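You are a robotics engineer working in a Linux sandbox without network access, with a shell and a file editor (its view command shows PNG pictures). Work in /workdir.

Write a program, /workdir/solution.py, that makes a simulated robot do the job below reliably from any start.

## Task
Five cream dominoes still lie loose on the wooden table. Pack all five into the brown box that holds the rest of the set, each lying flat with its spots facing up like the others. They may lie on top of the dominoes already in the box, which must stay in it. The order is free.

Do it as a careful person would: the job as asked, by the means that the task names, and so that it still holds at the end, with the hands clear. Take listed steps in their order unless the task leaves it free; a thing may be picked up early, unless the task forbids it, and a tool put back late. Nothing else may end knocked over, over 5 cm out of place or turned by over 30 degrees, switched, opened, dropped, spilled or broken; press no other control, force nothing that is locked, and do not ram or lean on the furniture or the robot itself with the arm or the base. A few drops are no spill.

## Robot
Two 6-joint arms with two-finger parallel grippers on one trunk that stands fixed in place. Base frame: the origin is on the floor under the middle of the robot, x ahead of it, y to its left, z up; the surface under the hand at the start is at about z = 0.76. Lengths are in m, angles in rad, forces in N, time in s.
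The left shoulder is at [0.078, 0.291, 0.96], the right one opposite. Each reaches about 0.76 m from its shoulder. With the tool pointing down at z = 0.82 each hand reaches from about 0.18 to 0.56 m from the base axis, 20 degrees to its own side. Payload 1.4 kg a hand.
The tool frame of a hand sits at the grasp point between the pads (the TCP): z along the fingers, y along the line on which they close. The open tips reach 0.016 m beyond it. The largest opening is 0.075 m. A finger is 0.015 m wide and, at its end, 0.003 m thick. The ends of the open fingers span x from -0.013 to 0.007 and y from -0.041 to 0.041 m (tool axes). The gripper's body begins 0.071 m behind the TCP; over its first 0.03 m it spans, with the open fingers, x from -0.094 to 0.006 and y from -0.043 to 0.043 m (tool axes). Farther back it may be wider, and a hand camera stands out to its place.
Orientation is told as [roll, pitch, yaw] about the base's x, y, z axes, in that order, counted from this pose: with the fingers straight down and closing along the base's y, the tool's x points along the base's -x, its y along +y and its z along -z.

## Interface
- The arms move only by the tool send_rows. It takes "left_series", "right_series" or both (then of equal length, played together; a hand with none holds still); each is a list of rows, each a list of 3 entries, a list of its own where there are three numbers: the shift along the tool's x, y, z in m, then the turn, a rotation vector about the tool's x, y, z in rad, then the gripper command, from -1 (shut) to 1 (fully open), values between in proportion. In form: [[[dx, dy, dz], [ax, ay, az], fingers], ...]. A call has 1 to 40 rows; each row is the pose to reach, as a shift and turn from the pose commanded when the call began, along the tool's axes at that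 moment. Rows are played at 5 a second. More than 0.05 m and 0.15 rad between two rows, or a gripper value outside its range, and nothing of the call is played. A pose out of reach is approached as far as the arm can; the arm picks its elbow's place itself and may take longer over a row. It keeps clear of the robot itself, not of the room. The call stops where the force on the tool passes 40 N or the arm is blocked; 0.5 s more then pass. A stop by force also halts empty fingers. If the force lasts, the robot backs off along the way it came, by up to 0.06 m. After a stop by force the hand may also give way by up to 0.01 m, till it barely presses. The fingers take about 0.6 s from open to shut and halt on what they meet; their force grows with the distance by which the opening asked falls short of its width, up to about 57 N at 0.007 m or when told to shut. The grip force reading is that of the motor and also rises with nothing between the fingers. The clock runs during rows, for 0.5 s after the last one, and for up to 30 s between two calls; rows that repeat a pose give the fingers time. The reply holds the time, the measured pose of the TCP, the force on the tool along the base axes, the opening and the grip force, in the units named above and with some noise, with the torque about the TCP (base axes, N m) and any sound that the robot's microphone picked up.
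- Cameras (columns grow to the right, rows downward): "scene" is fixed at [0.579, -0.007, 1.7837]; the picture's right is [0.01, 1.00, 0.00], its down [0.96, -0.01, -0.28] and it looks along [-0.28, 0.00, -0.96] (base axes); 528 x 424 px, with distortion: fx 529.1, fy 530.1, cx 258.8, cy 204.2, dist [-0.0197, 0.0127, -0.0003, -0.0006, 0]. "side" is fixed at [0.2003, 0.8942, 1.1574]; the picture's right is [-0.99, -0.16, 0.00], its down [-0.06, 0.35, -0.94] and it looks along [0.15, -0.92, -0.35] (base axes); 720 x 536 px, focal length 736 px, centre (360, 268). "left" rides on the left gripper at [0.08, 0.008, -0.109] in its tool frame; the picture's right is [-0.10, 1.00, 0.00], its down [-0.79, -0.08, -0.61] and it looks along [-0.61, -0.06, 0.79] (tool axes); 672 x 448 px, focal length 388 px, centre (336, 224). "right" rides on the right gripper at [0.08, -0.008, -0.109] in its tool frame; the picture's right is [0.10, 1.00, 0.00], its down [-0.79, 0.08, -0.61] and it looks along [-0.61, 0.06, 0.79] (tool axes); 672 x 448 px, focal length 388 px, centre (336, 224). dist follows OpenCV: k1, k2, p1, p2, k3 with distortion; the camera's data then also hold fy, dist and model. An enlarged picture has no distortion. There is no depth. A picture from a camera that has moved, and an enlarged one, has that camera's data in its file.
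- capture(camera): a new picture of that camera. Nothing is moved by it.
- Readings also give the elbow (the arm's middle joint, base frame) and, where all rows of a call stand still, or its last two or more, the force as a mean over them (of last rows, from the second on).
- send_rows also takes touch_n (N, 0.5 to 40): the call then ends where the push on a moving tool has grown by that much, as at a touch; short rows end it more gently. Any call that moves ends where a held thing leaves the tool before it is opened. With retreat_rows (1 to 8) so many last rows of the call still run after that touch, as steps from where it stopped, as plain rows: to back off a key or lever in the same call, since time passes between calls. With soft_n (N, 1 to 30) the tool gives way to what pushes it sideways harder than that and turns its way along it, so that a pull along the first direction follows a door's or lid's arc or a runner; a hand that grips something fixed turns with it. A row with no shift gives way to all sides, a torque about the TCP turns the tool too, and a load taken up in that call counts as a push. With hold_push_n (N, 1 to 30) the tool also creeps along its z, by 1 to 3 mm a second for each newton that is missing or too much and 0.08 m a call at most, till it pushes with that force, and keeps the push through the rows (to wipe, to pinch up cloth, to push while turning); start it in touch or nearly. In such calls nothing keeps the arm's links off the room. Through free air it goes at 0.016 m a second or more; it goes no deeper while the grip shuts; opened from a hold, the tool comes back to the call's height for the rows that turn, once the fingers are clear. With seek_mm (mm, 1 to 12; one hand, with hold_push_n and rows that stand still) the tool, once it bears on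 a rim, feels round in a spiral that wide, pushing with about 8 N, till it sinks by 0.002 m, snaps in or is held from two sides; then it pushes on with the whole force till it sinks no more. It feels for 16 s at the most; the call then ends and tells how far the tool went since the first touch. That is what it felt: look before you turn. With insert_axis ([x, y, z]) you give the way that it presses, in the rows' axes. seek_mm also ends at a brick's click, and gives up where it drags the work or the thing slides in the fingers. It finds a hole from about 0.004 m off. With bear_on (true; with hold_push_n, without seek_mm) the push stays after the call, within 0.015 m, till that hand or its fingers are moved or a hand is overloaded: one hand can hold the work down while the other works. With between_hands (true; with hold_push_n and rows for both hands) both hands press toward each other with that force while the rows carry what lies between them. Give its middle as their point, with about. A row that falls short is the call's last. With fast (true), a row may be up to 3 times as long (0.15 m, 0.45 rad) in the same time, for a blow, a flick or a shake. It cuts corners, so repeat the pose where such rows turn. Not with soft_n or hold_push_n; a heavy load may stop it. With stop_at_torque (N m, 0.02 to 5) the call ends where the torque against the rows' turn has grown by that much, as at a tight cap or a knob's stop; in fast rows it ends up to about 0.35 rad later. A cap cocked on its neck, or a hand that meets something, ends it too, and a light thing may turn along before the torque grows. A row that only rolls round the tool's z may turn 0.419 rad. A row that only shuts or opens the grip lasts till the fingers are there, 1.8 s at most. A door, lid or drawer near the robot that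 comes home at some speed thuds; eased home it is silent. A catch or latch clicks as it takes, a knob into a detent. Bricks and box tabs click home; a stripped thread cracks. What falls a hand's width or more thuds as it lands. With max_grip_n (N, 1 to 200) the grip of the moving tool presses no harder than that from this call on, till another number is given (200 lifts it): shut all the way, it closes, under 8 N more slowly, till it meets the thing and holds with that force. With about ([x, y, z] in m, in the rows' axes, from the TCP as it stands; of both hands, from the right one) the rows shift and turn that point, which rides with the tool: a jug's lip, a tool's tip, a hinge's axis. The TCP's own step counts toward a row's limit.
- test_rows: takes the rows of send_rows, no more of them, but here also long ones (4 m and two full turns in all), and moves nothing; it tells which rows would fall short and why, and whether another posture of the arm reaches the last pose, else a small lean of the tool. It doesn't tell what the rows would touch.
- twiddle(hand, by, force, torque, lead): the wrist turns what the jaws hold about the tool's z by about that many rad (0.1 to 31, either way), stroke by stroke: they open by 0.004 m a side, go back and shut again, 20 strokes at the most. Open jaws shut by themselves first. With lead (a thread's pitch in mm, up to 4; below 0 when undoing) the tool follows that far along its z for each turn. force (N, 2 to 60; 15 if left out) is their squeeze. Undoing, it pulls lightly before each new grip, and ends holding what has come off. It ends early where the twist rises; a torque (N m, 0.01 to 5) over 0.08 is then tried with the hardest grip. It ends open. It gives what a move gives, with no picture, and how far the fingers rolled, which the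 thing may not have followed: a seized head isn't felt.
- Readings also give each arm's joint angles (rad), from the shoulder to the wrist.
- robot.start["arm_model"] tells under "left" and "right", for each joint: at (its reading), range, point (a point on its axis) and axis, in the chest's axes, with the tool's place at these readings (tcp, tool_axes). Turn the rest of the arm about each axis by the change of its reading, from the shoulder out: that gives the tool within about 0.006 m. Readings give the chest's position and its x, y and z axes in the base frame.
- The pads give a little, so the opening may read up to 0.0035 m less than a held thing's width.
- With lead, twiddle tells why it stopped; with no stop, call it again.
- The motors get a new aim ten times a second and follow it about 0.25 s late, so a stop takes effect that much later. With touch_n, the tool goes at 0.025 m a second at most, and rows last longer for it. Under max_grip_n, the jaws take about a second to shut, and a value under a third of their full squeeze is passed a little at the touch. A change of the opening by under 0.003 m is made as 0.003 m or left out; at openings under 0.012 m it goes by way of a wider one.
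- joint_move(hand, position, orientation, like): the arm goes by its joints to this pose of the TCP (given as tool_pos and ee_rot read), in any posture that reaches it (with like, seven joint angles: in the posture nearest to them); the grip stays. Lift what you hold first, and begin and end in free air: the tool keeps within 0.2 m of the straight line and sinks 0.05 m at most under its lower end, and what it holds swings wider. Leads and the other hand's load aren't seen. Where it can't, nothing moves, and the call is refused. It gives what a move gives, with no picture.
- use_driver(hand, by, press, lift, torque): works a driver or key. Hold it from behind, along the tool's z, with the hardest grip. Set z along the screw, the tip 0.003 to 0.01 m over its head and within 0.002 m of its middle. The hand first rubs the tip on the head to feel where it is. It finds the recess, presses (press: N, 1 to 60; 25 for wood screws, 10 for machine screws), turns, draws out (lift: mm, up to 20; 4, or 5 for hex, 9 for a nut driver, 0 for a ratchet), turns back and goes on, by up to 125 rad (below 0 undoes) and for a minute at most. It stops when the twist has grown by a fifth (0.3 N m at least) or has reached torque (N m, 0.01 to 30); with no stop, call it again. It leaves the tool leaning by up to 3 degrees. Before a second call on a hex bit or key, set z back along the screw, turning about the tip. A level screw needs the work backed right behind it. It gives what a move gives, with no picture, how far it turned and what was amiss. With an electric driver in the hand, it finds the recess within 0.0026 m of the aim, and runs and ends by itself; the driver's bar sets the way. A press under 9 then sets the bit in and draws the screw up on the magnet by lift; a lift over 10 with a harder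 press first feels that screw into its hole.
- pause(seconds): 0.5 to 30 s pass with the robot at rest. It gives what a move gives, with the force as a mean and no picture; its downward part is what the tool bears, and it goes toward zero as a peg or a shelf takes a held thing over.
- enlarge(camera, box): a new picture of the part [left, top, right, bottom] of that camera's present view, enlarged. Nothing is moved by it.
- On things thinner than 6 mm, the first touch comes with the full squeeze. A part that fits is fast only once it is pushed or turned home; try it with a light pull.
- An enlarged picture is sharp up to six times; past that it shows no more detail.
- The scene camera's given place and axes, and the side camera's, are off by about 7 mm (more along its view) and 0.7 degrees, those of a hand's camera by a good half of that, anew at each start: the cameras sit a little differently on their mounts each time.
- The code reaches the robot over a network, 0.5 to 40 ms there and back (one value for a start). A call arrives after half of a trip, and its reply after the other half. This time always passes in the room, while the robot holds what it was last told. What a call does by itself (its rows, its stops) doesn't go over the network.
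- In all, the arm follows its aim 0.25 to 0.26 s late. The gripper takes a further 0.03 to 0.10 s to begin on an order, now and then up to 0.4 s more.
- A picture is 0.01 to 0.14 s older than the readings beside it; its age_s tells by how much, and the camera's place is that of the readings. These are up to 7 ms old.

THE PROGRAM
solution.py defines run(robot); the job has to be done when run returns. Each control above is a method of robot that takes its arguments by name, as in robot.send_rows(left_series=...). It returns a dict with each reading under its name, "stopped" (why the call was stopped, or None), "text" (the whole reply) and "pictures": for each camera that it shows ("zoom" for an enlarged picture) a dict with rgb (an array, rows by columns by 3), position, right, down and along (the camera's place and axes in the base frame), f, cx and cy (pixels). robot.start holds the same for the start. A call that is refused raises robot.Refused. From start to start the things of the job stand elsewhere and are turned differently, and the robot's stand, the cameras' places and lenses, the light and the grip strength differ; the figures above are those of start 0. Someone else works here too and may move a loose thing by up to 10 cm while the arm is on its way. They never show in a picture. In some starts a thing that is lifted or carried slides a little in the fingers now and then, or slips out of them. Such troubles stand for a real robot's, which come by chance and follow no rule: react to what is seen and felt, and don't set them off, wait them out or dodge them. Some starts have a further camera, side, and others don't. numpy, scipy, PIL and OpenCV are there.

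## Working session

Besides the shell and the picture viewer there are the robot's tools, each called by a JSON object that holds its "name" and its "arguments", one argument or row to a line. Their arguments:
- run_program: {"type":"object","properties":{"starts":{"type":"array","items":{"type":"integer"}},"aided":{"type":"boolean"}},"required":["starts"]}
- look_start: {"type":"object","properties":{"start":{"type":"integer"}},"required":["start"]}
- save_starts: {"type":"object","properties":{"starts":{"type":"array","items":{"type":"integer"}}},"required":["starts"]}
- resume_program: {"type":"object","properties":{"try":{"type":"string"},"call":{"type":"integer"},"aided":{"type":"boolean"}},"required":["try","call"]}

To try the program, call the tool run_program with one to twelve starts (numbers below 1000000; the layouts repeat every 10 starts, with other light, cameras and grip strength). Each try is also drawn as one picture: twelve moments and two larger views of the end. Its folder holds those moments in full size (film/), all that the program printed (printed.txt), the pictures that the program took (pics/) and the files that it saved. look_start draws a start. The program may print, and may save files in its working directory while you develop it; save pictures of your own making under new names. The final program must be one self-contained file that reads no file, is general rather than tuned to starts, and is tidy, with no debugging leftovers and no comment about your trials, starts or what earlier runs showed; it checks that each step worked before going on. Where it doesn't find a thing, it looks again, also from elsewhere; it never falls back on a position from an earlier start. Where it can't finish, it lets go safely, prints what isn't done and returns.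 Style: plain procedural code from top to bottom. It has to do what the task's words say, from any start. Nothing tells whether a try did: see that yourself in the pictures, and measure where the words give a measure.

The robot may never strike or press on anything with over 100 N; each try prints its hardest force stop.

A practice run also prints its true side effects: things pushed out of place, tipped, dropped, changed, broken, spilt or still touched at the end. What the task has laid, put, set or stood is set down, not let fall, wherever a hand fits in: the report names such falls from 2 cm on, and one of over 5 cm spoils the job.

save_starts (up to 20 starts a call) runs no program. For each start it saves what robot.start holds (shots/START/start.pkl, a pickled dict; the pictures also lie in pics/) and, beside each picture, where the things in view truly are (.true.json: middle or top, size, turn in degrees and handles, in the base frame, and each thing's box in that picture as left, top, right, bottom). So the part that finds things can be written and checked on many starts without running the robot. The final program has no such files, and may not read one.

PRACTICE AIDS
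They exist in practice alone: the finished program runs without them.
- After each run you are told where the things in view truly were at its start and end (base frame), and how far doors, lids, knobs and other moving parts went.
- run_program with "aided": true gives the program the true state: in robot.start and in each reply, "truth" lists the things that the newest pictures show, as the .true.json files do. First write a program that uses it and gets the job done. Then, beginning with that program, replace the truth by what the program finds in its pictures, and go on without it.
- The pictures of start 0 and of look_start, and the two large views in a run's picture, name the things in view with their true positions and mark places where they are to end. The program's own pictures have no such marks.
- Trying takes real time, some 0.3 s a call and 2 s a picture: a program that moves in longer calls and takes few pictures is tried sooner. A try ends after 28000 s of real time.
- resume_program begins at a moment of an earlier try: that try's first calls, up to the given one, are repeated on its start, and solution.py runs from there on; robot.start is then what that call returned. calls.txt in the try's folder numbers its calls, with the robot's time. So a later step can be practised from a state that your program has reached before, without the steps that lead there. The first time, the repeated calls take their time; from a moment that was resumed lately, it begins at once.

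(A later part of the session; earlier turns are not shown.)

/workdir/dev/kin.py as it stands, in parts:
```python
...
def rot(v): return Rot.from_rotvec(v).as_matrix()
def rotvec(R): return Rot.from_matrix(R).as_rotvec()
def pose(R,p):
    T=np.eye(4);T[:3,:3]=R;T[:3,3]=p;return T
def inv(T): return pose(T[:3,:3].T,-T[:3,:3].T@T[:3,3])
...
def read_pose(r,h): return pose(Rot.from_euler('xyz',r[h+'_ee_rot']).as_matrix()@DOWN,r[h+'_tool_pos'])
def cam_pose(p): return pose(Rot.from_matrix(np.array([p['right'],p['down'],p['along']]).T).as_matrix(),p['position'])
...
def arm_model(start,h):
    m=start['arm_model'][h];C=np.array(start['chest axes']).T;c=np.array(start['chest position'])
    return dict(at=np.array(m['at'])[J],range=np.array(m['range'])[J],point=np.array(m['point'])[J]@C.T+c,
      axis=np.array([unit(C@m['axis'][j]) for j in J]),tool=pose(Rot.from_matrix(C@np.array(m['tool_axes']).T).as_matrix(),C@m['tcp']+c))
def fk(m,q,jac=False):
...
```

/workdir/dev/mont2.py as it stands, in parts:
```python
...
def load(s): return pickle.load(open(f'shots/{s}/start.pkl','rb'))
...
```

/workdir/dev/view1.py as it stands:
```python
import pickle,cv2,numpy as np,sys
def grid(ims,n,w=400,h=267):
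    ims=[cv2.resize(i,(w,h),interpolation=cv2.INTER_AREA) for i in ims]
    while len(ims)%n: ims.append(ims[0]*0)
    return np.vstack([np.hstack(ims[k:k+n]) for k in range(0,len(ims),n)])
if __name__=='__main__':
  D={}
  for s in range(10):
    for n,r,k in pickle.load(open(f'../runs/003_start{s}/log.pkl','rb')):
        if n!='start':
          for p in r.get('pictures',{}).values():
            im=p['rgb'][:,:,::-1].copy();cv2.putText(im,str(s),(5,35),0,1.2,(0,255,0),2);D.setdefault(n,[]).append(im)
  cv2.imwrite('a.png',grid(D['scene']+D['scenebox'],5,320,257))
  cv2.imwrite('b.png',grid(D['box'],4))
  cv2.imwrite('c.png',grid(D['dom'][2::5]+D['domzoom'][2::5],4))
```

View /workdir/dev/a.png

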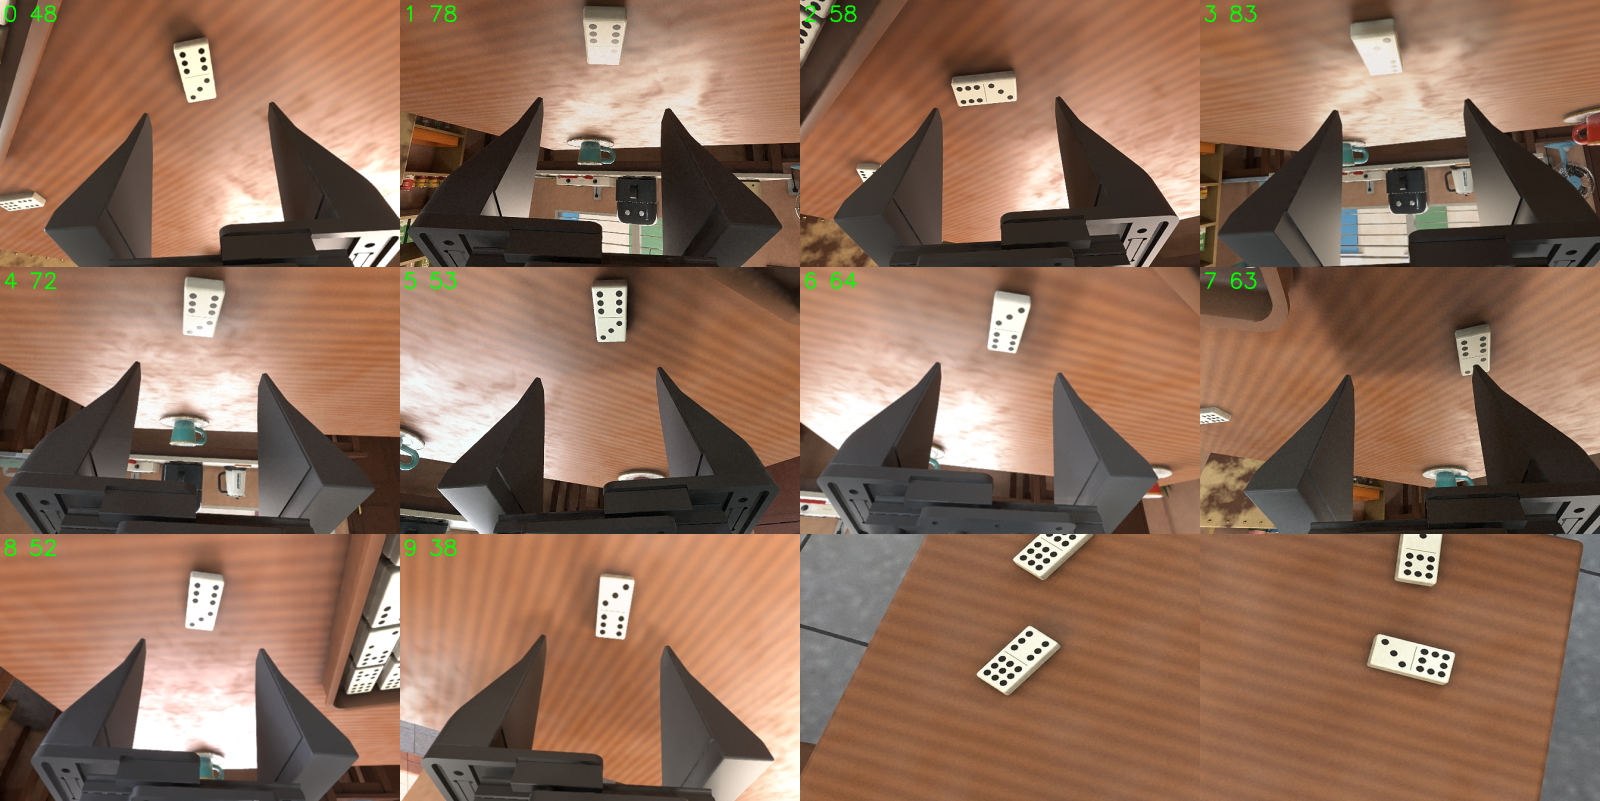

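```bash
cd /workdir/dev; cat > vis0.py <<'E'
from kin import *
import cv2
from scipy import ndimage as ndi
def project(pic,P):
    P=np.asarray(P,float);z=np.maximum(P[...,2],1e-3);x=P[...,0]/z;y=P[...,1]/z
    if 'dist' in pic:
        k1,k2,p1,p2,k3=pic['dist'];r2=np.minimum(x*x+y*y,2);g=1+r2*(k1+r2*(k2+r2*k3))
        x,y=x*g+2*p1*x*y+p2*(r2+2*x*x),y*g+p1*(r2+2*y*y)+2*p2*x*y
    return np.stack([pic['cx']+pic['f']*x,pic['cy']+pic.get('fy',pic['f'])*y],-1)
def apply(T,P): return np.asarray(P)@T[:3,:3].T+T[:3,3]
def rectify(pic,T,half,res):
    n=int(half/res);g=np.arange(-n,n+1)*res;X,Y=np.meshgrid(g,g)
    uv=project(pic,apply(T,np.stack([X,Y,0*X],-1))).astype(np.float32)-0.5
    return cv2.remap(pic['rgb'],uv[...,0],uv[...,1],cv2.INTER_LINEAR)
E
cat > view3.py <<'E'
from vis0 import *
from view1 import grid
ims=[]
for s in (1,3,4):
    for n,r,k in pickle.load(open(f'../runs/003_start{s}/log.pkl','rb')):
        if n=='domzoom' and k['t']['name'].startswith('six three'):
            im=r['pictures']['zoom']['rgb'];ims.append(im[:,:,::-1])
            f=cv2.GaussianBlur(im.astype(np.float32),(0,0),1.5);c=(f[...,0]-f[...,1])/(f[...,0]+f[...,1]+1)
            ims.append(cv2.cvtColor(np.clip(255-c*1500,0,255).astype(np.uint8),cv2.COLOR_GRAY2BGR))
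            g=f.mean(2);g=g/cv2.morphologyEx(g,cv2.MORPH_CLOSE,np.ones((25,25)))
            ims.append(cv2.cvtColor(np.clip(255-(1-g)*2500,0,255).astype(np.uint8),cv2.COLOR_GRAY2BGR))
cv2.imwrite('a.png',grid(ims,3,500,333))
keys=set()
for s in range(20):
    d=pickle.load(open(f'../shots/{s}/start.pkl','rb'))
    print(s,[(c,p['rgb'].shape[1],p['f'],p.get('model')) for c,p in d['pictures'].items()])
# lattice
from scipy.spatial import cKDTree
out=[]
for s in range(10):
    L=pickle.load(open(f'../runs/003_start{s}/log.pkl','rb'))
    b=[t for t in L[0][1]['truth'] if 'top' in t][0]
    p=[r for n,r,k in L if n=='scenebox'][0]['pictures']['zoom']
    T=inv(cam_pose(p))@pose(rot([0,0,np.radians(b['yaw'])]),[*b['top'][:2],0.784])
    im=rectify(p,T,0.17,0.00025).astype(np.float32).mean(2)
    cl=cv2.morphologyEx(im,cv2.MORPH_CLOSE,cv2.getStructuringElement(2,(27,27)))
    lab,n=ndi.label(im<0.62*cl);P=[];A=[]
    for i,sl in enumerate(ndi.find_objects(lab),1):
        m=lab[sl]==i
        if 150<m.sum()<450 and max(m.shape)<26: P.append(np.array(ndi.center_of_mass(m))+[sl[0].start,sl[1].start]);A.append(m.sum())
    P=np.array(P)[:,::-1]*0.25;D=(P[:,None]-P[None]).reshape(-1,2)
    def pk(x,y,w=1.2):
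        m=(np.abs(np.abs(D[:,0])-x)<w)&(np.abs(np.abs(D[:,1])-y)<w);return np.linalg.norm(D[m],axis=1).mean().round(2)
    out.append([pk(7,0),pk(0,7),pk(0,14),pk(11,0),pk(25,0),pk(39,0,0.8),pk(54,0),2*np.sqrt(np.median(A)/np.pi)*.25])
print(np.array(out).round(2),np.mean(out,0))
E
python3 view3.py | cut -c1-160 | sed -n '1,6p;21,40p'
```

```text
0 [('scene', 528, 529.1, 'radial'), ('right', 672, 387.8, None), ('left', 672, 387.8, None), ('side', 720, 736.3, None)]
1 [('scene', 528, 472.9, 'radial'), ('right', 672, 387.8, None), ('left', 672, 387.8, None), ('side', 720, 726.0, None)]
2 [('scene', 528, 472.5, 'radial'), ('right', 672, 387.8, None), ('left', 672, 387.8, None), ('side', 720, 736.3, None)]
3 [('scene', 528, 486.7, 'radial'), ('right', 672, 387.8, None), ('left', 672, 387.8, None), ('side', 720, 736.3, None)]
4 [('scene', 528, 418.1, 'radial'), ('right', 672, 387.8, None), ('left', 672, 387.8, None), ('side', 720, 635.2, None)]
5 [('scene', 528, 423.8, 'radial'), ('right', 672, 387.8, None), ('left', 672, 387.8, None), ('side', 720, 736.3, None)]
[[ 6.75  6.81 13.65 11.27 24.82 38.89 53.64  4.8 ]
 [ 6.81  6.86 13.73 11.36 25.03 38.99 53.87  4.6 ]
 [ 6.77  6.82 13.65 11.27 24.86 38.91 53.68  4.73]
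 [ 6.79  6.82 13.69 11.33 24.95 39.01 53.75  4.77]
 [ 6.71  6.75 13.53 11.19 24.65 38.95 53.47  4.56]
 [ 6.83  6.91 13.76 11.36 25.06 39.   53.87  4.68]
 [ 6.89  6.93 13.89 11.5  25.33 39.29 54.33  4.72]
 [ 6.86  6.91 13.83 11.45 25.22 39.16 54.22  4.75]
 [ 6.87  6.93 13.88 11.44 25.23 39.18 54.21  4.38]
 [ 6.8   6.89 13.79 11.35 25.01 38.94 53.83  4.58]] [ 6.808       6.863      13.74       11.352      25.016      39.032
 53.887       4.65639971]
```

View /workdir/dev/a.png

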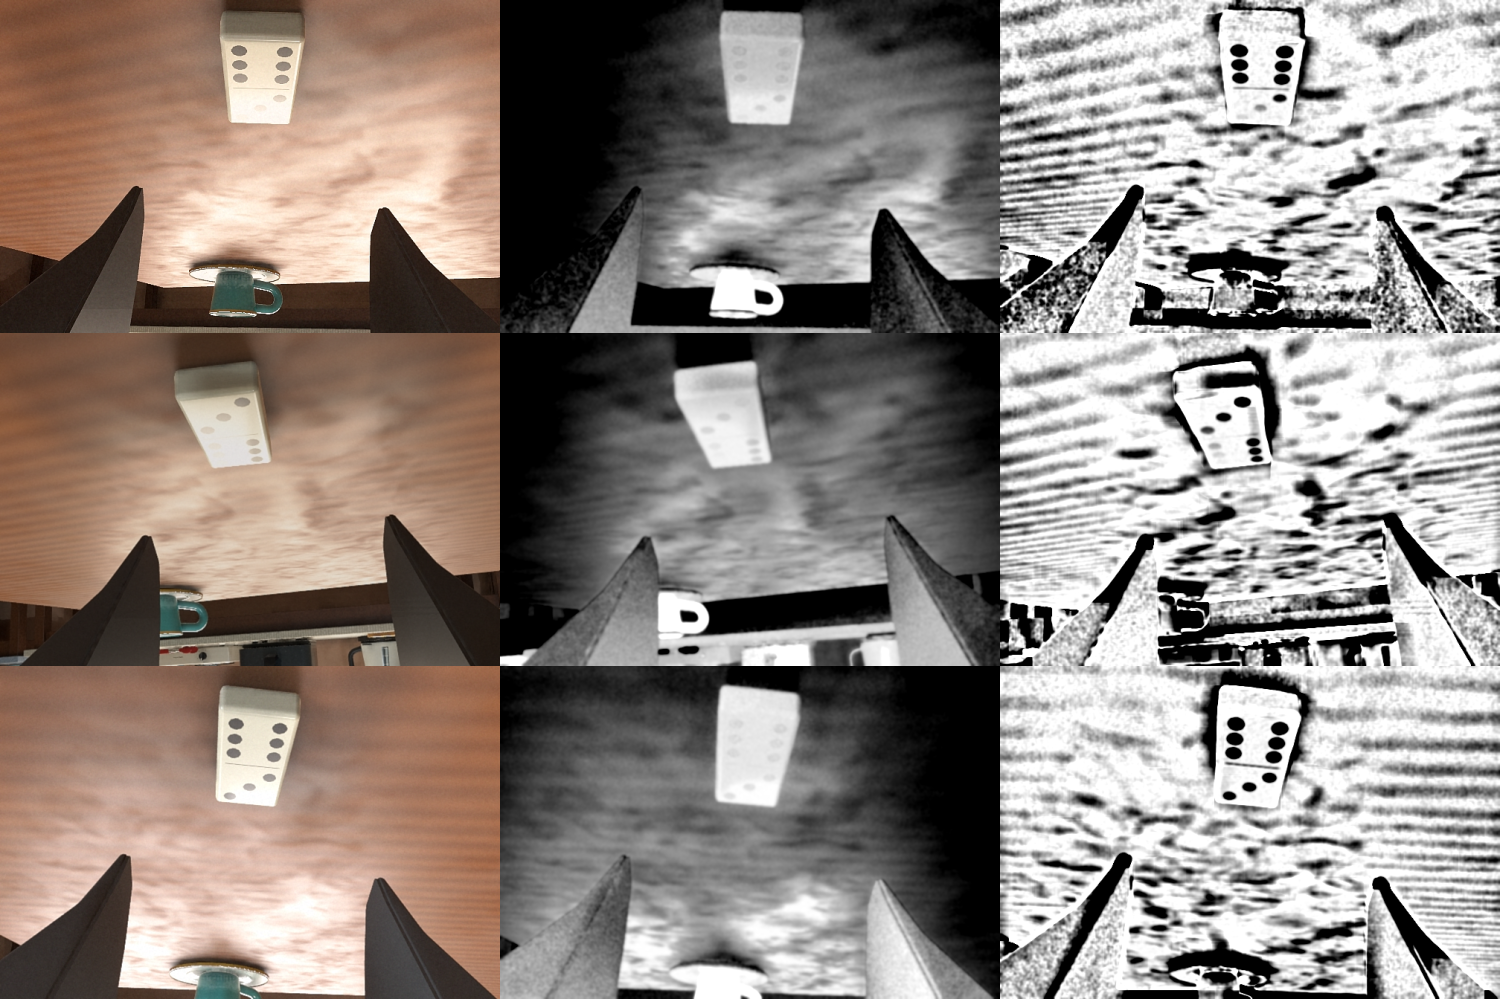

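```bash
cd /workdir/dev; cat > vis.py <<'E'
from kin import *
import cv2
from scipy import ndimage as ndi
from scipy.optimize import least_squares
from scipy.spatial import cKDTree
PITCH=0.00685
SITES=np.array([[h*0.0125+i*PITCH,j*PITCH] for h in (-1,1) for i in (-1,0,1) for j in (-1,0,1)])
BARE=np.array([[x,y] for x in (-.0232,-.016,-.009,-.0018,.0018,.009,.016,.0232) for y in (-.0106,-.0034,.0034,.0106)])
RES=0.0004
def apply(T,P): return np.asarray(P)@T[:3,:3].T+T[:3,3]
def flat3(P): P=np.asarray(P);return np.concatenate([P,np.zeros(P.shape[:-1]+(1,))],-1)
def project(pic,P):
    P=np.asarray(P,float);z=np.maximum(P[...,2],1e-3);x=P[...,0]/z;y=P[...,1]/z
    if 'dist' in pic:
        k1,k2,p1,p2,k3=pic['dist'];r2=np.minimum(x*x+y*y,2);g=1+r2*(k1+r2*(k2+r2*k3))
        x,y=x*g+2*p1*x*y+p2*(r2+2*x*x),y*g+p1*(r2+2*y*y)+2*p2*x*y
    return np.stack([pic['cx']+pic['f']*x,pic['cy']+pic.get('fy',pic['f'])*y],-1)
def rectify(pic,plane,half,res):
    g=np.arange(-int(half/res),int(half/res)+1)*res
    uv=project(pic,apply(plane,flat3(np.stack(np.meshgrid(g,g),-1)))).astype(np.float32)-0.5
    return cv2.remap(pic['rgb'].astype(np.float32),uv[...,0],uv[...,1],cv2.INTER_LINEAR)
def sample(im,P,res=RES):
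    c=(im.shape[0]-1)/2
    return ndi.map_coordinates(im,[P[...,1]/res+c,P[...,0]/res+c],order=1)
def find_spots(top):
    grey=top.mean(2);soft=np.log(cv2.GaussianBlur(grey,(0,0),1.3)+5)
    ring=np.array([[np.cos(a),np.sin(a)] for a in np.arange(16)*np.pi/8])*0.0035
    rim=np.min([np.roll(soft,np.round(d/RES).astype(int),(0,1)) for d in ring],0)
    depth=cv2.GaussianBlur(rim-soft,(0,0),1.0)
    redness=cv2.GaussianBlur((top[...,0]-top[...,1])/(top[...,0]+top[...,1]+1),(0,0),1.5)
    v,u=np.nonzero((depth>0.02)&(depth==cv2.dilate(depth,np.ones((11,11))))&(rim>np.log(55)))
    P=(np.stack([u,v],1)-(len(top)-1)/2)*RES
    P=P[sample(redness,P[:,None]+ring).mean(1)<0.085]
    g=np.arange(-8,9)*RES;disc=np.stack(np.meshgrid(g,g),-1).reshape(-1,2);disc=disc[np.hypot(*disc.T)<0.0033]
    core=np.hypot(*disc.T)<0.0014
    fit=np.c_[np.ones(len(disc)),disc]@np.linalg.pinv(np.c_[np.ones(16),ring])
    for _ in range(4):
        ground=sample(grey,P[:,None]+ring)@fit.T
        dark=1-sample(grey,P[:,None]+disc)/np.maximum(ground,1)
        contrast=np.maximum(dark[:,core].mean(1),1e-3)
        w=np.clip((dark/contrast[:,None]-0.25)*2,0,1)+1e-6
        P=P+w@disc/w.sum(1)[:,None]
    radius=np.sqrt(w.sum(1)/np.pi)*RES
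    spread=np.sqrt(2*(w@(disc**2).sum(1))/w.sum(1))
    ok=(radius>0.0016)&(radius<0.0031)&(spread<1.1*radius)&(contrast>0.025)
    return P[ok],contrast[ok]
def find_faces(top):
    P,contrast=find_spots(top)
    if len(P)<2: return []
    blue=cv2.GaussianBlur(top[...,1:].mean(2),(0,0),1.0)
    tree=cKDTree(P);found=[];S=np.c_[SITES,np.ones(18)];B=np.c_[BARE,np.ones(len(BARE))]
    for i,j in tree.query_pairs(0.0235):
        d=(P[j]-P[i])/(2*PITCH*np.sqrt(2))
        if np.hypot(*d)<0.8: continue
        mid=(P[i]+P[j])/2
        for k in range(4):
            e=complex(*d)*np.exp(1j*np.pi*(k/2+0.25));ex,ey=np.array([e.real,e.imag]),np.array([-e.imag,e.real])
            A0=A=np.array([ex,ey,mid+0.0125*ex])
            for tol in (0.0022,0.0022,0.001):
                gap,near=tree.query(S@A);hit=gap<tol
                if hit.sum()<2: break
                A=A0+np.linalg.solve(S[hit].T@S[hit]+np.diag([4e-6,4e-6,0]),S[hit].T@(P[near[hit]]-S[hit]@A0))
            else:
                local=(P-A[2])@np.linalg.inv(A[:2])
                inside=(np.abs(local)<[0.024,0.0115]).all(1)
                stray=contrast[inside].sum()-contrast[near[hit]].sum()
                face=sample(blue,B@A);level=np.percentile(face,75)+1
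                stain=np.clip(0.88-face/level,0,0.4).sum()
                sv=np.linalg.svd(A[:2],compute_uv=False)
                if stray<0.5*np.median(contrast[near[hit]]) and stain<2.5 and sv[0]<1.25*sv[1]:
                    found.append((hit.sum()-3*stain,stain,hit,near[hit],A))
    faces=[];used=set()
    for score,stain,hit,ids,A in sorted(found,key=lambda f:-f[0]):
        if score>1.5 and not used&set(ids) and (hit.sum()>=5 or np.median(contrast[ids])>0.2):
            used|=set(ids);faces.append(dict(hit=hit,spots=P[ids],centre=A[2],yaw=np.arctan2(A[0,1]-A[1,0],A[0,0]+A[1,1]),stain=stain,scale=np.sqrt(np.linalg.det(A[:2])),contrast=np.median(contrast[ids])))
    return faces
def look(pic,plane,half):
    top=rectify(pic,plane,half,RES);F=find_faces(top)
    for f in F:
        f['uv']=project(pic,apply(plane,flat3(f['spots'])));f['xyz']=flat3(SITES[f['hit']])
        f['pose']=plane@pose(rot([0,0,f['yaw']]),[*f['centre'],0]);f['pose'][:3,3]/=f['scale']
    return F,top
def fit_pose(pic,f,sig=0.1):
    T0=f['pose']
    def mk(x): return T0@pose(rot(x[:3]),x[3:]*0.1)
    r=least_squares(lambda x:np.r_[(project(pic,apply(mk(x),f['xyz']))-f['uv']).ravel()/0.2,x[:2]/sig],np.zeros(6),method='lm')
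    return mk(r.x),np.sqrt(np.mean(r.fun[:-2]**2))*0.2
def draw(top,F):
    im=np.clip(top,0,255).astype(np.uint8)[:,:,::-1].copy();c=(len(im)-1)/2
    for f in F:
        R=rot([0,0,f['yaw']])[:2,:2]*f['scale']
        q=(np.array([[-1,-1],[1,-1],[1,1],[-1,1]])*[.025,.0125])@R.T+f['centre']
        cv2.polylines(im,[np.round(q/RES+c).astype(np.int32)],True,(0,255,0),2)
        for p in f['spots']: cv2.circle(im,tuple(np.round(p/RES+c).astype(int)),3,(0,0,255),-1)
    return im
E
cat > t1.py <<'E'
from vis import *
import time
np.set_printoptions(precision=1,suppress=True,linewidth=150)
rec=[]
for s in range(10):
    L=pickle.load(open(f'../runs/003_start{s}/log.pkl','rb'));last=None
    for n,r,k in L:
        if 'T' in k: last=r
        if n in('dom','domzoom'):
            p=list(r['pictures'].values())[0];t=[x for x in r['truth'] if x['name']==k['t']['name']];t=t[0] if t else k['t']
            D=pose(rot([0,0,np.radians(t['yaw'])]),[*t['centre'][:2],0.77]);C=cam_pose(p)
            t0=time.time();F,top=look(p,inv(C)@D,0.07)
            F=[f for f in F if np.hypot(*f['centre'])<0.04]
            if not F: print(s,n,t['name'],'none');cv2.imwrite(f'miss{s}.png',draw(top,F));continue
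            f=F[0];T,e=fit_pose(p,f)
            if (C@T)[:3,0]@D[:3,0]<0: T=T@pose(rot([0,0,np.pi]),[0,0,0])
            h=k['h'];Rd=read_pose(last,h);Tt=D@inv(T)@inv(C)@Rd
            w=np.degrees(rotvec(Tt[:3,:3]@Rd[:3,:3].T));dp=(Tt[:3,3]-Rd[:3,3])*1000
            rec.append((s,h,n,np.array(last[h+'_joint angles'])[J],Tt,Rd))
            if s in(0,1,3,5) and (n=='dom' or s==0) or e>0.5: print(s,h[0],n[:4],t['name'][:10],f['hit'].sum(),'e%.2f st%.1f'%(e,f['stain']),'dp',dp,'w',w,'wtool',Rd[:3,:3].T@w,'%.2fs'%(time.time()-t0))
pickle.dump(rec,open('rec.pkl','wb'))
E
python3 t1.py
```

```text
0 l dom six three  9 e0.09 st0.0 dp [-1. -2. -4.] w [ 2.8 -0.4 -4.8] wtool [-1.7  1.1  5.2] 0.04s
0 l domz six three  9 e0.16 st0.0 dp [-1.  -2.  -3.9] w [ 2.9 -0.4 -4.8] wtool [-1.8  1.1  5.2] 0.03s
0 l dom eight thre 11 e0.10 st0.0 dp [-2.5 -4.4 -2.1] w [ 1.   0.3 -5.2] wtool [-0.5  0.9  5.2] 0.03s
0 l domz eight thre 11 e0.18 st0.0 dp [-2.6 -4.4 -2.2] w [ 1.   0.2 -5.2] wtool [-0.5  0.9  5.2] 0.03s
0 l dom eight one  9 e0.10 st0.4 dp [-1.3 -0.1 -1.4] w [ 1.6 -0.3 -5. ] wtool [-0.3  1.6  5. ] 0.02s
0 l domz eight one  9 e0.20 st0.5 dp [-1.4 -0.  -1.5] w [ 1.4 -0.4 -4.9] wtool [-0.3  1.4  4.9] 0.02s
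0 r dom double nin 18 e0.11 st0.0 dp [1.6 4.3 4.9] w [ 1.9  0.8 -0.5] wtool [0.4 2.  0.5] 0.04s
0 r domz double nin 18 e0.21 st0.0 dp [1.7 4.4 4.8] w [ 1.8  0.8 -0.5] wtool [0.4 1.9 0.5] 0.04s
0 r dom nine six d 15 e0.10 st0.0 dp [-1.4 -5.5  1.9] w [2.2 2.2 0. ] wtool [-3.1 -0.7  0. ] 0.03s
0 r domz nine six d 15 e0.18 st0.0 dp [-1.3 -5.5  1.7] w [2.3 2.2 0. ] wtool [-3.1 -0.7  0. ] 0.04s
1 l dom eight thre 11 e0.11 st0.0 dp [ 0.2 -5.3 -6.9] w [-3.1 -1.1 -0.8] wtool [ 0.7 -3.2  0.8] 0.04s
1 l dom eight one  9 e0.10 st0.0 dp [ 1.8 -5.6 -6.2] w [-3.  -1.6 -0.8] wtool [ 1.5 -3.1  0.8] 0.03s
1 r dom double nin 18 e0.12 st0.0 dp [-0.3 -1.3 -2.5] w [-1.   0.8 -4.3] wtool [-0.5  1.2  4.2] 0.05s
1 r dom nine six d 15 e0.12 st0.0 dp [ 1.4 -6.6 -3.5] w [-1.2  1.4 -4.3] wtool [ 1.7 -0.7  4.3] 0.04s
1 r dom six three  7 e0.05 st0.2 dp [ 4.4 -5.9 -4. ] w [ 0.8 -0.5 -4.1] wtool [ 1.9 -0.3  3.7] 0.02s
2 dom nine six domino none
2 domzoom nine six domino none
3 dom six three domino none
3 domzoom six three domino none
3 l dom eight thre 11 e0.11 st0.0 dp [ 0.6  2.9 -6.6] w [-2.2  0.5  1. ] wtool [-0.6  2.2 -1. ] 0.03s
3 l dom eight one  9 e0.08 st0.5 dp [ 3.5 -1.8 -7.6] w [-2.2 -0.2  0.9] wtool [ 2.2  0.2 -0.9] 0.03s
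3 r dom double nin 18 e0.12 st0.0 dp [ 2.7  4.7 -1. ] w [-1.5 -0.5 -3.5] wtool [ 1.3 -0.9  3.5] 0.04s
3 r dom nine six d 15 e0.10 st0.1 dp [ 2.5  3.7 -1.6] w [-1.4 -0.9 -3.4] wtool [ 1.1 -1.2  3.4] 0.03s
5 l dom six three  9 e0.09 st0.0 dp [ 1.7 -3.1 12.3] w [-2.8 -3.8  1.1] wtool [ 3.9 -1.9 -2.2] 0.03s
5 l dom eight thre 11 e0.11 st0.0 dp [-1.6  2.   1.3] w [-0.9 -4.4  1.2] wtool [-0.4 -4.4 -1.2] 0.03s
5 l dom eight one  9 e0.11 st0.0 dp [-1.5 -0.7  2.4] w [-2.6 -3.2  0.9] wtool [-2.8 -3.1 -0.9] 0.03s
5 r dom double nin 18 e0.10 st0.0 dp [ 0.1 -2.9  2.6] w [-2.1 -0.4 -2.3] wtool [1.5 1.5 2.3] 0.05s
5 r dom nine six d 15 e0.10 st0.0 dp [-2.9 -0.8  0.9] w [-1.3  0.8 -2.1] wtool [-0.8  1.3  2. ] 0.04s
```

```bash
cd /workdir/dev; cat > t2.py <<'E'
from vis import *
from view1 import grid
import time
ims=[]
for s in range(10):
    L=pickle.load(open(f'../runs/003_start{s}/log.pkl','rb'))
    b=[t for t in L[0][1]['truth'] if 'top' in t][0];D=pose(rot([0,0,np.radians(b['yaw'])]),[*b['top'][:2],0.784])
    out=[]
    for n,r,k in L:
        if n in('scenebox','box') or (n=='domzoom' and (s,k['t']['name'][:8]) in[(2,'nine six'),(3,'six thre')]):
            p=list(r['pictures'].values())[0];t0=time.time()
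            E=D if n!='domzoom' else pose(np.eye(3),[*k['t']['centre'][:2],0.77])
            F,top=look(p,inv(cam_pose(p))@E,0.17 if n!='domzoom' else 0.08);out.append((len(F),round(time.time()-t0,1)))
            if s in(2,5,7) or n=='domzoom': ims.append(draw(top,F))
    print(s,out)
cv2.imwrite('a.png',grid(ims,4,400,400))
E
python3 t2.py
```

```text
0 [(20, 0.4), (10, 0.3), (11, 0.3)]
1 [(20, 0.4), (10, 0.3), (9, 0.3)]
2 [(20, 0.4), (9, 0.3), (16, 0.4), (1, 0.0)]
3 [(20, 0.4), (12, 0.3), (0, 0.0), (10, 0.3)]
4 [(20, 0.4), (13, 0.4)]
5 [(21, 0.4), (10, 0.3), (15, 0.4)]
6 [(20, 0.4), (15, 0.3), (10, 0.3)]
7 [(20, 0.5), (11, 0.3), (13, 0.3)]
8 [(19, 0.4), (12, 0.3), (14, 0.4)]
9 [(20, 0.4), (10, 0.3)]
```

View /workdir/dev/a.png

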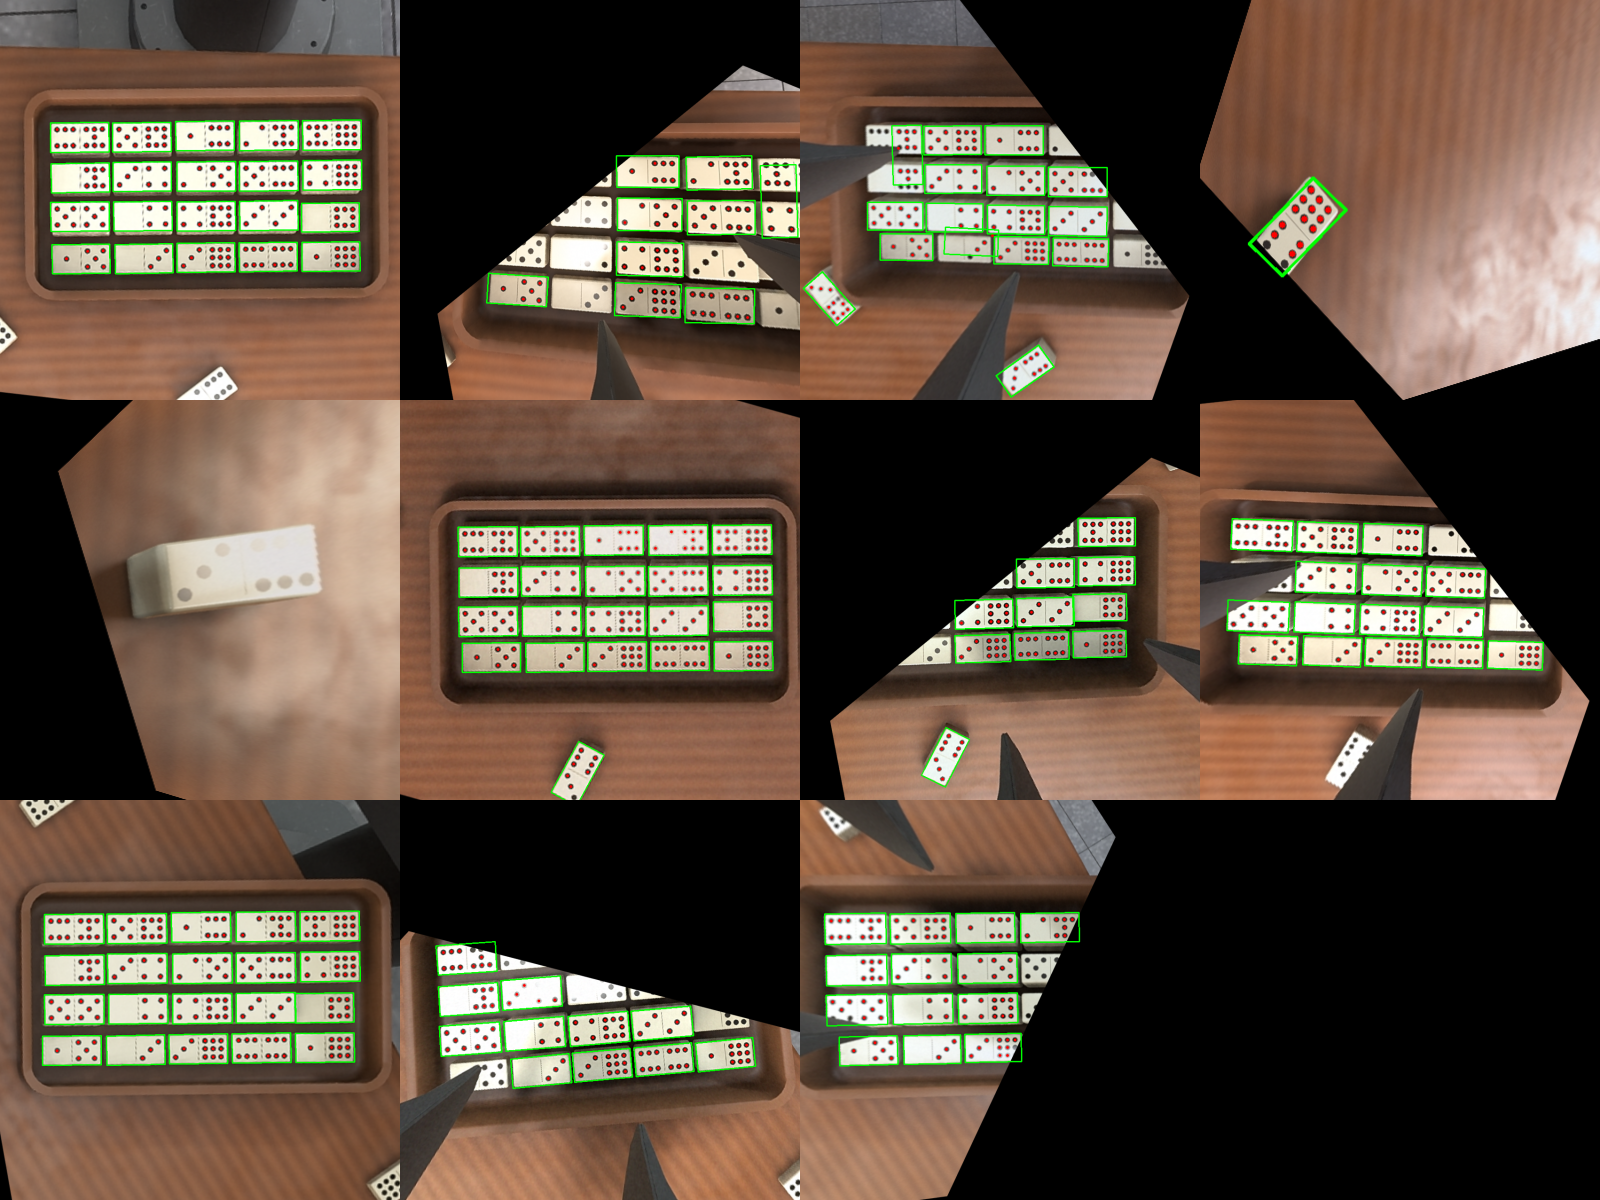

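```bash
cd /workdir/dev; sed -i 's/np.hypot(\*f\[.centre.\])<0.04/np.hypot(*f["centre"])<0.05/; s/D,0.07)/D,0.08)/; s/if s in(0,1,3,5) and (n==.dom. or s==0) or e>0.5/if s in(2,4,6,7,8,9) and n=="dom" or e>0.5/' t1.py; python3 t1.py | cut -c1-120; python3 - <<'E'
import sys;sys.path.insert(0,'.')
from vis import *
L=pickle.load(open(f'../runs/003_start2/log.pkl','rb'))
for n,r,k in L[-12:]:
    print(n,r.get('stopped'),r.get('right_tool_pos'),k['T'][:3,3].round(3) if 'T' in k else '', r.get('right_joint angles'),[ (t['centre'],t['yaw']) for t in r.get('truth',[]) if t['name'].startswith('nine six')])
E
```

```text
2 l dom six three  9 e0.09 st0.0 dp [-7.3 15.7 -9.8] w [ 4.   5.6 -0.7] wtool [0.2 6.9 0.8] 0.03s
2 l dom eight thre 11 e0.10 st0.0 dp [-1.   3.9  1.2] w [ 1.4  4.8 -1.1] wtool [2.  4.6 1.1] 0.03s
2 l dom eight one  9 e0.08 st0.0 dp [ 2.8 -7.6  1.6] w [-1.7  4.5 -1.1] wtool [3.3 3.5 1.2] 0.03s
2 r dom double nin 18 e0.12 st0.0 dp [3.2 1.7 2.7] w [ 1.6 -3.7 -0.7] wtool [ 2.5 -3.1  0.7] 0.05s
2 dom nine six domino none
3 dom six three domino none
3 domzoom six three domino none
4 l dom eight thre 11 e0.11 st0.0 dp [ 6.3 -2.8 -2.5] w [-0.7 -0.5 -3.3] wtool [-0.  -0.8  3.3] 0.03s
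4 l dom eight one  9 e0.11 st0.2 dp [-3.2  0.4 -1.5] w [-0.7 -0.3 -3.3] wtool [0.6 0.5 3.3] 0.02s
4 r dom double nin 18 e0.13 st0.0 dp [ 1.4  3.1 -1. ] w [ 0.4 -0.2 -0.3] wtool [-0.  -0.5  0.3] 0.04s
4 r dom nine six d 15 e0.10 st0.0 dp [ 4.   0.3 -1.1] w [ 0.7 -0.6  0. ] wtool [-0.4 -0.9  0. ] 0.04s
4 r dom six three  9 e0.16 st0.0 dp [ 2.8 -1.3 -0. ] w [ 0.3 -0.3  0.3] wtool [-0.4 -0.3 -0.1] 0.03s
6 l dom eight thre 11 e0.10 st0.0 dp [-4.2  1.3 -4.4] w [ 0.9  1.2 -1.4] wtool [-1.1  1.1  1.4] 0.04s
6 l dom eight one  9 e0.09 st0.1 dp [-3.9 -0.7 -3.6] w [ 0.4  0.9 -1.2] wtool [-0.5  0.8  1.2] 0.03s
6 r dom double nin 18 e0.11 st0.0 dp [ 1.6 -1.   4. ] w [-0.1  2.6  2.8] wtool [-2.5  0.8 -2.8] 0.04s
6 r dom nine six d 15 e0.10 st0.0 dp [ 0.3 -1.5  5.8] w [0.7 2.5 3.3] wtool [ 0.3  2.6 -3.3] 0.04s
6 r dom six three  9 e0.08 st0.0 dp [-2.6 -6.2 -1.5] w [-2.3  2.6  2.6] wtool [ 0.6  2.9 -3.2] 0.03s
7 l dom six three  8 e0.06 st0.8 dp [-5.   1.5 -7.6] w [0.2 4.6 4.8] wtool [ 1.   3.2 -5.7] 0.03s
7 l dom eight thre 11 e0.10 st0.0 dp [ 1.6 -5.8 -3. ] w [0.2 2.1 4.8] wtool [-0.1  2.1 -4.8] 0.04s
7 l dom eight one  9 e0.11 st0.0 dp [ -2.8 -10.9  -2.4] w [-0.9  2.7  4.3] wtool [ 1.9  2.1 -4.3] 0.03s
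7 r dom double nin 18 e0.12 st1.9 dp [-2.9 -4.3  4.5] w [-0.4  1.4  0.6] wtool [ 0.5  1.4 -0.6] 0.04s
7 r dom nine six d 15 e0.09 st0.0 dp [-0.9 -7.2  2.3] w [0.7 1.5 1.4] wtool [-1.6  0.4 -1.4] 0.04s
8 l dom eight thre 11 e0.09 st0.0 dp [-0.8 -3.1 -4.1] w [-2.2  4.1 -0.4] wtool [-4.4  1.4  0.4] 0.04s
8 l dom eight one  9 e0.10 st0.0 dp [ 1.7  0.4 -2.8] w [-0.6  3.7 -0.8] wtool [3.4 1.6 0.8] 0.03s
8 r dom double nin 18 e0.12 st0.0 dp [-6.1  0.9  4.3] w [ 0.7 -2.   1.5] wtool [-1.6 -1.5 -1.5] 0.04s
8 r dom nine six d 15 e0.09 st0.0 dp [-4.1 -2.9  3.9] w [ 1.2 -1.8  2.2] wtool [-0.7 -2.1 -2.2] 0.04s
8 r dom six three  9 e0.08 st0.0 dp [-8.4 -1.   2.8] w [ 0.7 -1.2  1.6] wtool [-1.3 -1.  -1.4] 0.03s
9 l dom eight thre 11 e0.12 st0.4 dp [ 1.4 -5.3  2.4] w [-1.7 -0.5 -3.5] wtool [1.6 0.8 3.5] 0.03s
9 l dom eight one  9 e0.09 st0.0 dp [ 2.6 -7.2  2.8] w [-0.9 -1.  -2.9] wtool [1.3 0.3 2.9] 0.02s
9 r dom double nin 18 e0.11 st0.0 dp [-1.2  3.1  0.2] w [ 0.6  3.4 -1.5] wtool [0.8 3.3 1.5] 0.05s
9 r dom nine six d 15 e0.10 st0.0 dp [ 0.3 -2.3  0.6] w [-0.9  2.7 -0.7] wtool [0.6 2.8 0.7] 0.04s
9 r dom six three  9 e0.08 st0.0 dp [-2.8 -5.6 -2.5] w [-2.   3.5 -1. ] wtool [ 4.  -0.4  1. ] 0.03s
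box None None  None [([0.582, -0.114, 0.765], -51.0)]
jm None [0.2927, -0.2828, 0.8888] [ 0.291 -0.283  0.889] [0.222, 0.023, 0.0, 2.175, 0.946, 1.574, -0.874] [([0.582, -0.114, 0.765], -51.0)]
line None [0.3216, -0.2798, 0.8313] [ 0.321 -0.281  0.829] [0.209, 0.232, 0.0, 2.192, 0.714, 1.574, -0.887] [([0.582, -0.114, 0.765], -51.0)]
dom None None  None [([0.582, -0.114, 0.765], -51.0)]
domzoom None None  None [([0.582, -0.114, 0.765], -51.0)]
line None [0.2893, -0.2857, 0.8854] [ 0.291 -0.283  0.889] [0.213, 0.023, 0.0, 2.192, 0.941, 1.574, -0.885] [([0.582, -0.114, 0.765], -51.0)]
jm None [0.5484, -0.1179, 0.8926] [ 0.549 -0.118  0.886] [0.468, 1.009, 0.0, 0.698, 1.286, 2.164, 1.316] [([0.582, -0.114, 0.765], -51.0)]
line None [0.5723, -0.108, 0.8213] [ 0.577 -0.108  0.826] [0.464, 1.333, 0.0, 0.34, 1.346, 2.162, 1.311] [([0.582, -0.114, 0.765], -51.0)]
dom None None  None [([0.582, -0.114, 0.765], -51.0)]
domzoom None None  None [([0.582, -0.114, 0.765], -51.0)]
line None [0.5512, -0.1175, 0.8933] [ 0.549 -0.118  0.886] [0.466, 0.988, 0.0, 0.735, 1.248, 2.162, 1.311] [([0.582, -0.114, 0.765], -51.0)]
jm None [0.1392, -0.5103, 0.9961] [ 0.14 -0.51  1.  ] [-1.204, -0.007, 0.0, 1.77, 1.386, 1.58, 0.0] [([0.582, -0.114, 0.765], -51.0)]
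```

```bash
cd /workdir/dev; cat > t3.py <<'E'
from vis import *
np.set_printoptions(precision=1,suppress=True,linewidth=170)
rec=pickle.load(open('rec.pkl','rb'))
for s,h,n,q,Tt,Rd in rec:
    if s==2 and n=='domzoom': print(h,q.round(2).tolist(),(Tt[:3,3]-Rd[:3,3])*1000,np.degrees(rotvec(Tt[:3,:3]@Rd[:3,:3].T)))
# per-joint error needed to explain each sighting
for s in range(10):
    d=pickle.load(open(f'../shots/{s}/start.pkl','rb'))
    for s2,h,n,q,Tt,Rd in rec:
        if s2==s and n=='domzoom' and s in (0,2,5,7,9):
            m=arm_model(d,h);F,Jm=fk(m,q,True);w=rotvec(Tt[:3,:3]@Rd[:3,:3].T);dp=Tt[:3,3]-Rd[:3,3]
            ax=Jm[3:].T;print(s,h[0],q.round(2).tolist(),'about j4,j5,j6',np.degrees(np.linalg.solve(ax[3:].T,w)),'dp tool',Rd[:3,:3].T@dp*1000, 'dp',dp*1000)
E
python3 t3.py
```

```text
left [0.38, 1.11, 0.72, 0.96, 1.5, -0.22] [-7.1 15.6 -9.3] [ 4.   5.4 -0.6]
left [0.11, 0.93, 1.06, 1.15, 1.57, -0.59] [-0.7  3.9  1. ] [ 1.1  5.  -1.2]
left [-0.37, 0.32, 2.08, 0.74, 1.57, -0.77] [ 2.9 -7.3  1.6] [-1.9  4.6 -1.2]
right [0.21, 0.23, 2.19, 0.71, 1.57, -0.89] [3.1 1.6 2.3] [ 2.  -3.9 -0.7]
right [0.46, 1.33, 0.34, 1.35, 2.16, 1.31] [ 9.9 13.1 34.7] [ 4.5 -8.5  0.6]
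0 l [0.34, 1.06, 0.8, 1.11, 1.54, -0.19] about j4,j5,j6 [ 0.8  2.  -5.2] dp tool [ 0.5 -2.3  3.8] dp [-1.  -2.  -3.9]
0 l [-0.09, 0.55, 1.73, 0.86, 1.57, -0.91] about j4,j5,j6 [ 0.1  1.  -5.2] dp tool [-1.5 -4.9  2.2] dp [-2.6 -4.4 -2.2]
0 l [0.36, 0.3, 2.09, 0.74, 1.57, -1.22] about j4,j5,j6 [ 0.2  1.5 -4.9] dp tool [-0.  -1.4  1.5] dp [-1.4 -0.  -1.5]
0 r [-0.2, 0.09, 2.36, 0.69, 1.57, 1.14] about j4,j5,j6 [ 1.2 -1.6  0.5] dp tool [ 3.9  2.7 -4.8] dp [1.7 4.4 4.8]
0 r [0.35, 1.14, 0.65, 1.34, 1.57, -0.66] about j4,j5,j6 [ 1.3 -2.9  0. ] dp tool [ 5.3 -1.9 -1.7] dp [-1.3 -5.5  1.7]
2 l [0.38, 1.11, 0.72, 0.96, 1.5, -0.22] about j4,j5,j6 [ 6.6  1.4 -1.2] dp tool [17.1  8.6  3.6] dp [-7.1 15.6 -9.3]
2 l [0.11, 0.93, 1.06, 1.15, 1.57, -0.59] about j4,j5,j6 [ 5.1  0.6 -1.2] dp tool [ 3.1  2.5 -1. ] dp [-0.7  3.9  1. ]
2 l [-0.37, 0.32, 2.08, 0.74, 1.57, -0.77] about j4,j5,j6 [ 5.  -0.1 -1.2] dp tool [-5.5 -5.6 -1.6] dp [ 2.9 -7.3  1.6]
2 r [0.21, 0.23, 2.19, 0.71, 1.57, -0.89] about j4,j5,j6 [-4.2 -1.1  0.7] dp tool [-2.8 -2.1 -2.3] dp [3.1 1.6 2.3]
2 r [0.46, 1.33, 0.34, 1.35, 2.16, 1.31] about j4,j5,j6 [-10.   -0.3  -0.7] dp tool [-16.6  15.1 -31.2] dp [ 9.9 13.1 34.7]
5 l [0.36, 1.24, 0.45, 1.28, 1.77, 0.86] about j4,j5,j6 [-4.2 -1.1  1.3] dp tool [ -2.5  -3.3 -10. ] dp [ 1.5 -2.9 10.3]
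5 l [-0.25, 0.35, 2.04, 0.76, 1.58, -0.54] about j4,j5,j6 [-4.1 -2.2  1.2] dp tool [ 2.1  1.6 -0.9] dp [-1.5  2.1  0.9]
5 l [0.18, 0.24, 2.18, 0.72, 1.57, -1.24] about j4,j5,j6 [-3.7 -2.2  0.9] dp tool [-0.3 -1.6 -2.3] dp [-1.5 -0.5  2.3]
5 r [0.72, 0.35, 2.03, 0.76, 1.57, -0.26] about j4,j5,j6 [0.7 1.8 2.3] dp tool [ 2.5 -1.6 -2.1] dp [-0.1 -2.9  2.1]
5 r [0.3, 1.18, 0.59, 1.37, 1.57, -1.28] about j4,j5,j6 [0.8 1.  2.1] dp tool [ 0.8  3.3 -0.5] dp [-3.3 -0.8  0.5]
7 l [0.33, 1.12, 0.71, 0.92, 1.37, -0.48] about j4,j5,j6 [3.4 0.6 5.1] dp tool [6.1 0.1 5.3] dp [-2.   2.5 -7.4]
7 l [0.08, 0.44, 1.9, 0.8, 1.57, 0.04] about j4,j5,j6 [ 2.1 -0.   4.8] dp tool [-2.  -5.9  3.1] dp [ 1.8 -5.9 -3.1]
7 l [-0.13, 0.49, 1.83, 0.83, 1.57, -0.56] about j4,j5,j6 [ 2.8 -0.8  4.2] dp tool [ -1.9 -10.8   2.4] dp [ -2.9 -10.6  -2.4]
7 r [0.45, 0.29, 2.13, 0.73, 1.57, 0.5] about j4,j5,j6 [ 1.3 -0.3 -0.6] dp tool [ 2.7 -4.5 -4.2] dp [-3.  -4.3  4.2]
7 r [0.34, 0.97, 0.99, 1.19, 1.57, -0.61] about j4,j5,j6 [ 1.1 -1.3 -1.4] dp tool [ 6.5 -3.5 -1.9] dp [-0.9 -7.3  1.9]
9 l [0.14, 1.02, 0.9, 1.22, 1.57, 0.9] about j4,j5,j6 [-1.  -1.5 -3.5] dp tool [ 2.8 -4.6 -2.4] dp [ 1.1 -5.2  2.4]
9 l [0.18, -0.05, 2.52, 0.67, 1.57, 1.18] about j4,j5,j6 [-1.4 -0.8 -3. ] dp tool [ 4.7 -5.8 -2.6] dp [ 2.4 -7.1  2.7]
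9 r [-0.34, 0.39, 1.98, 0.77, 1.57, 0.08] about j4,j5,j6 [3.4 0.4 1.5] dp tool [ 2.3  2.3 -0.3] dp [-1.2  3.   0.3]
9 r [-0.0, 0.31, 2.08, 0.75, 1.57, -0.1] about j4,j5,j6 [2.7 0.8 0.7] dp tool [-0.  -2.4 -0.6] dp [ 0.2 -2.4  0.6]
9 r [0.16, 1.01, 0.91, 1.22, 1.57, 1.33] about j4,j5,j6 [3.8 1.3 1. ] dp tool [-4.1 -4.8  2.3] dp [-2.8 -5.6 -2.3]
```

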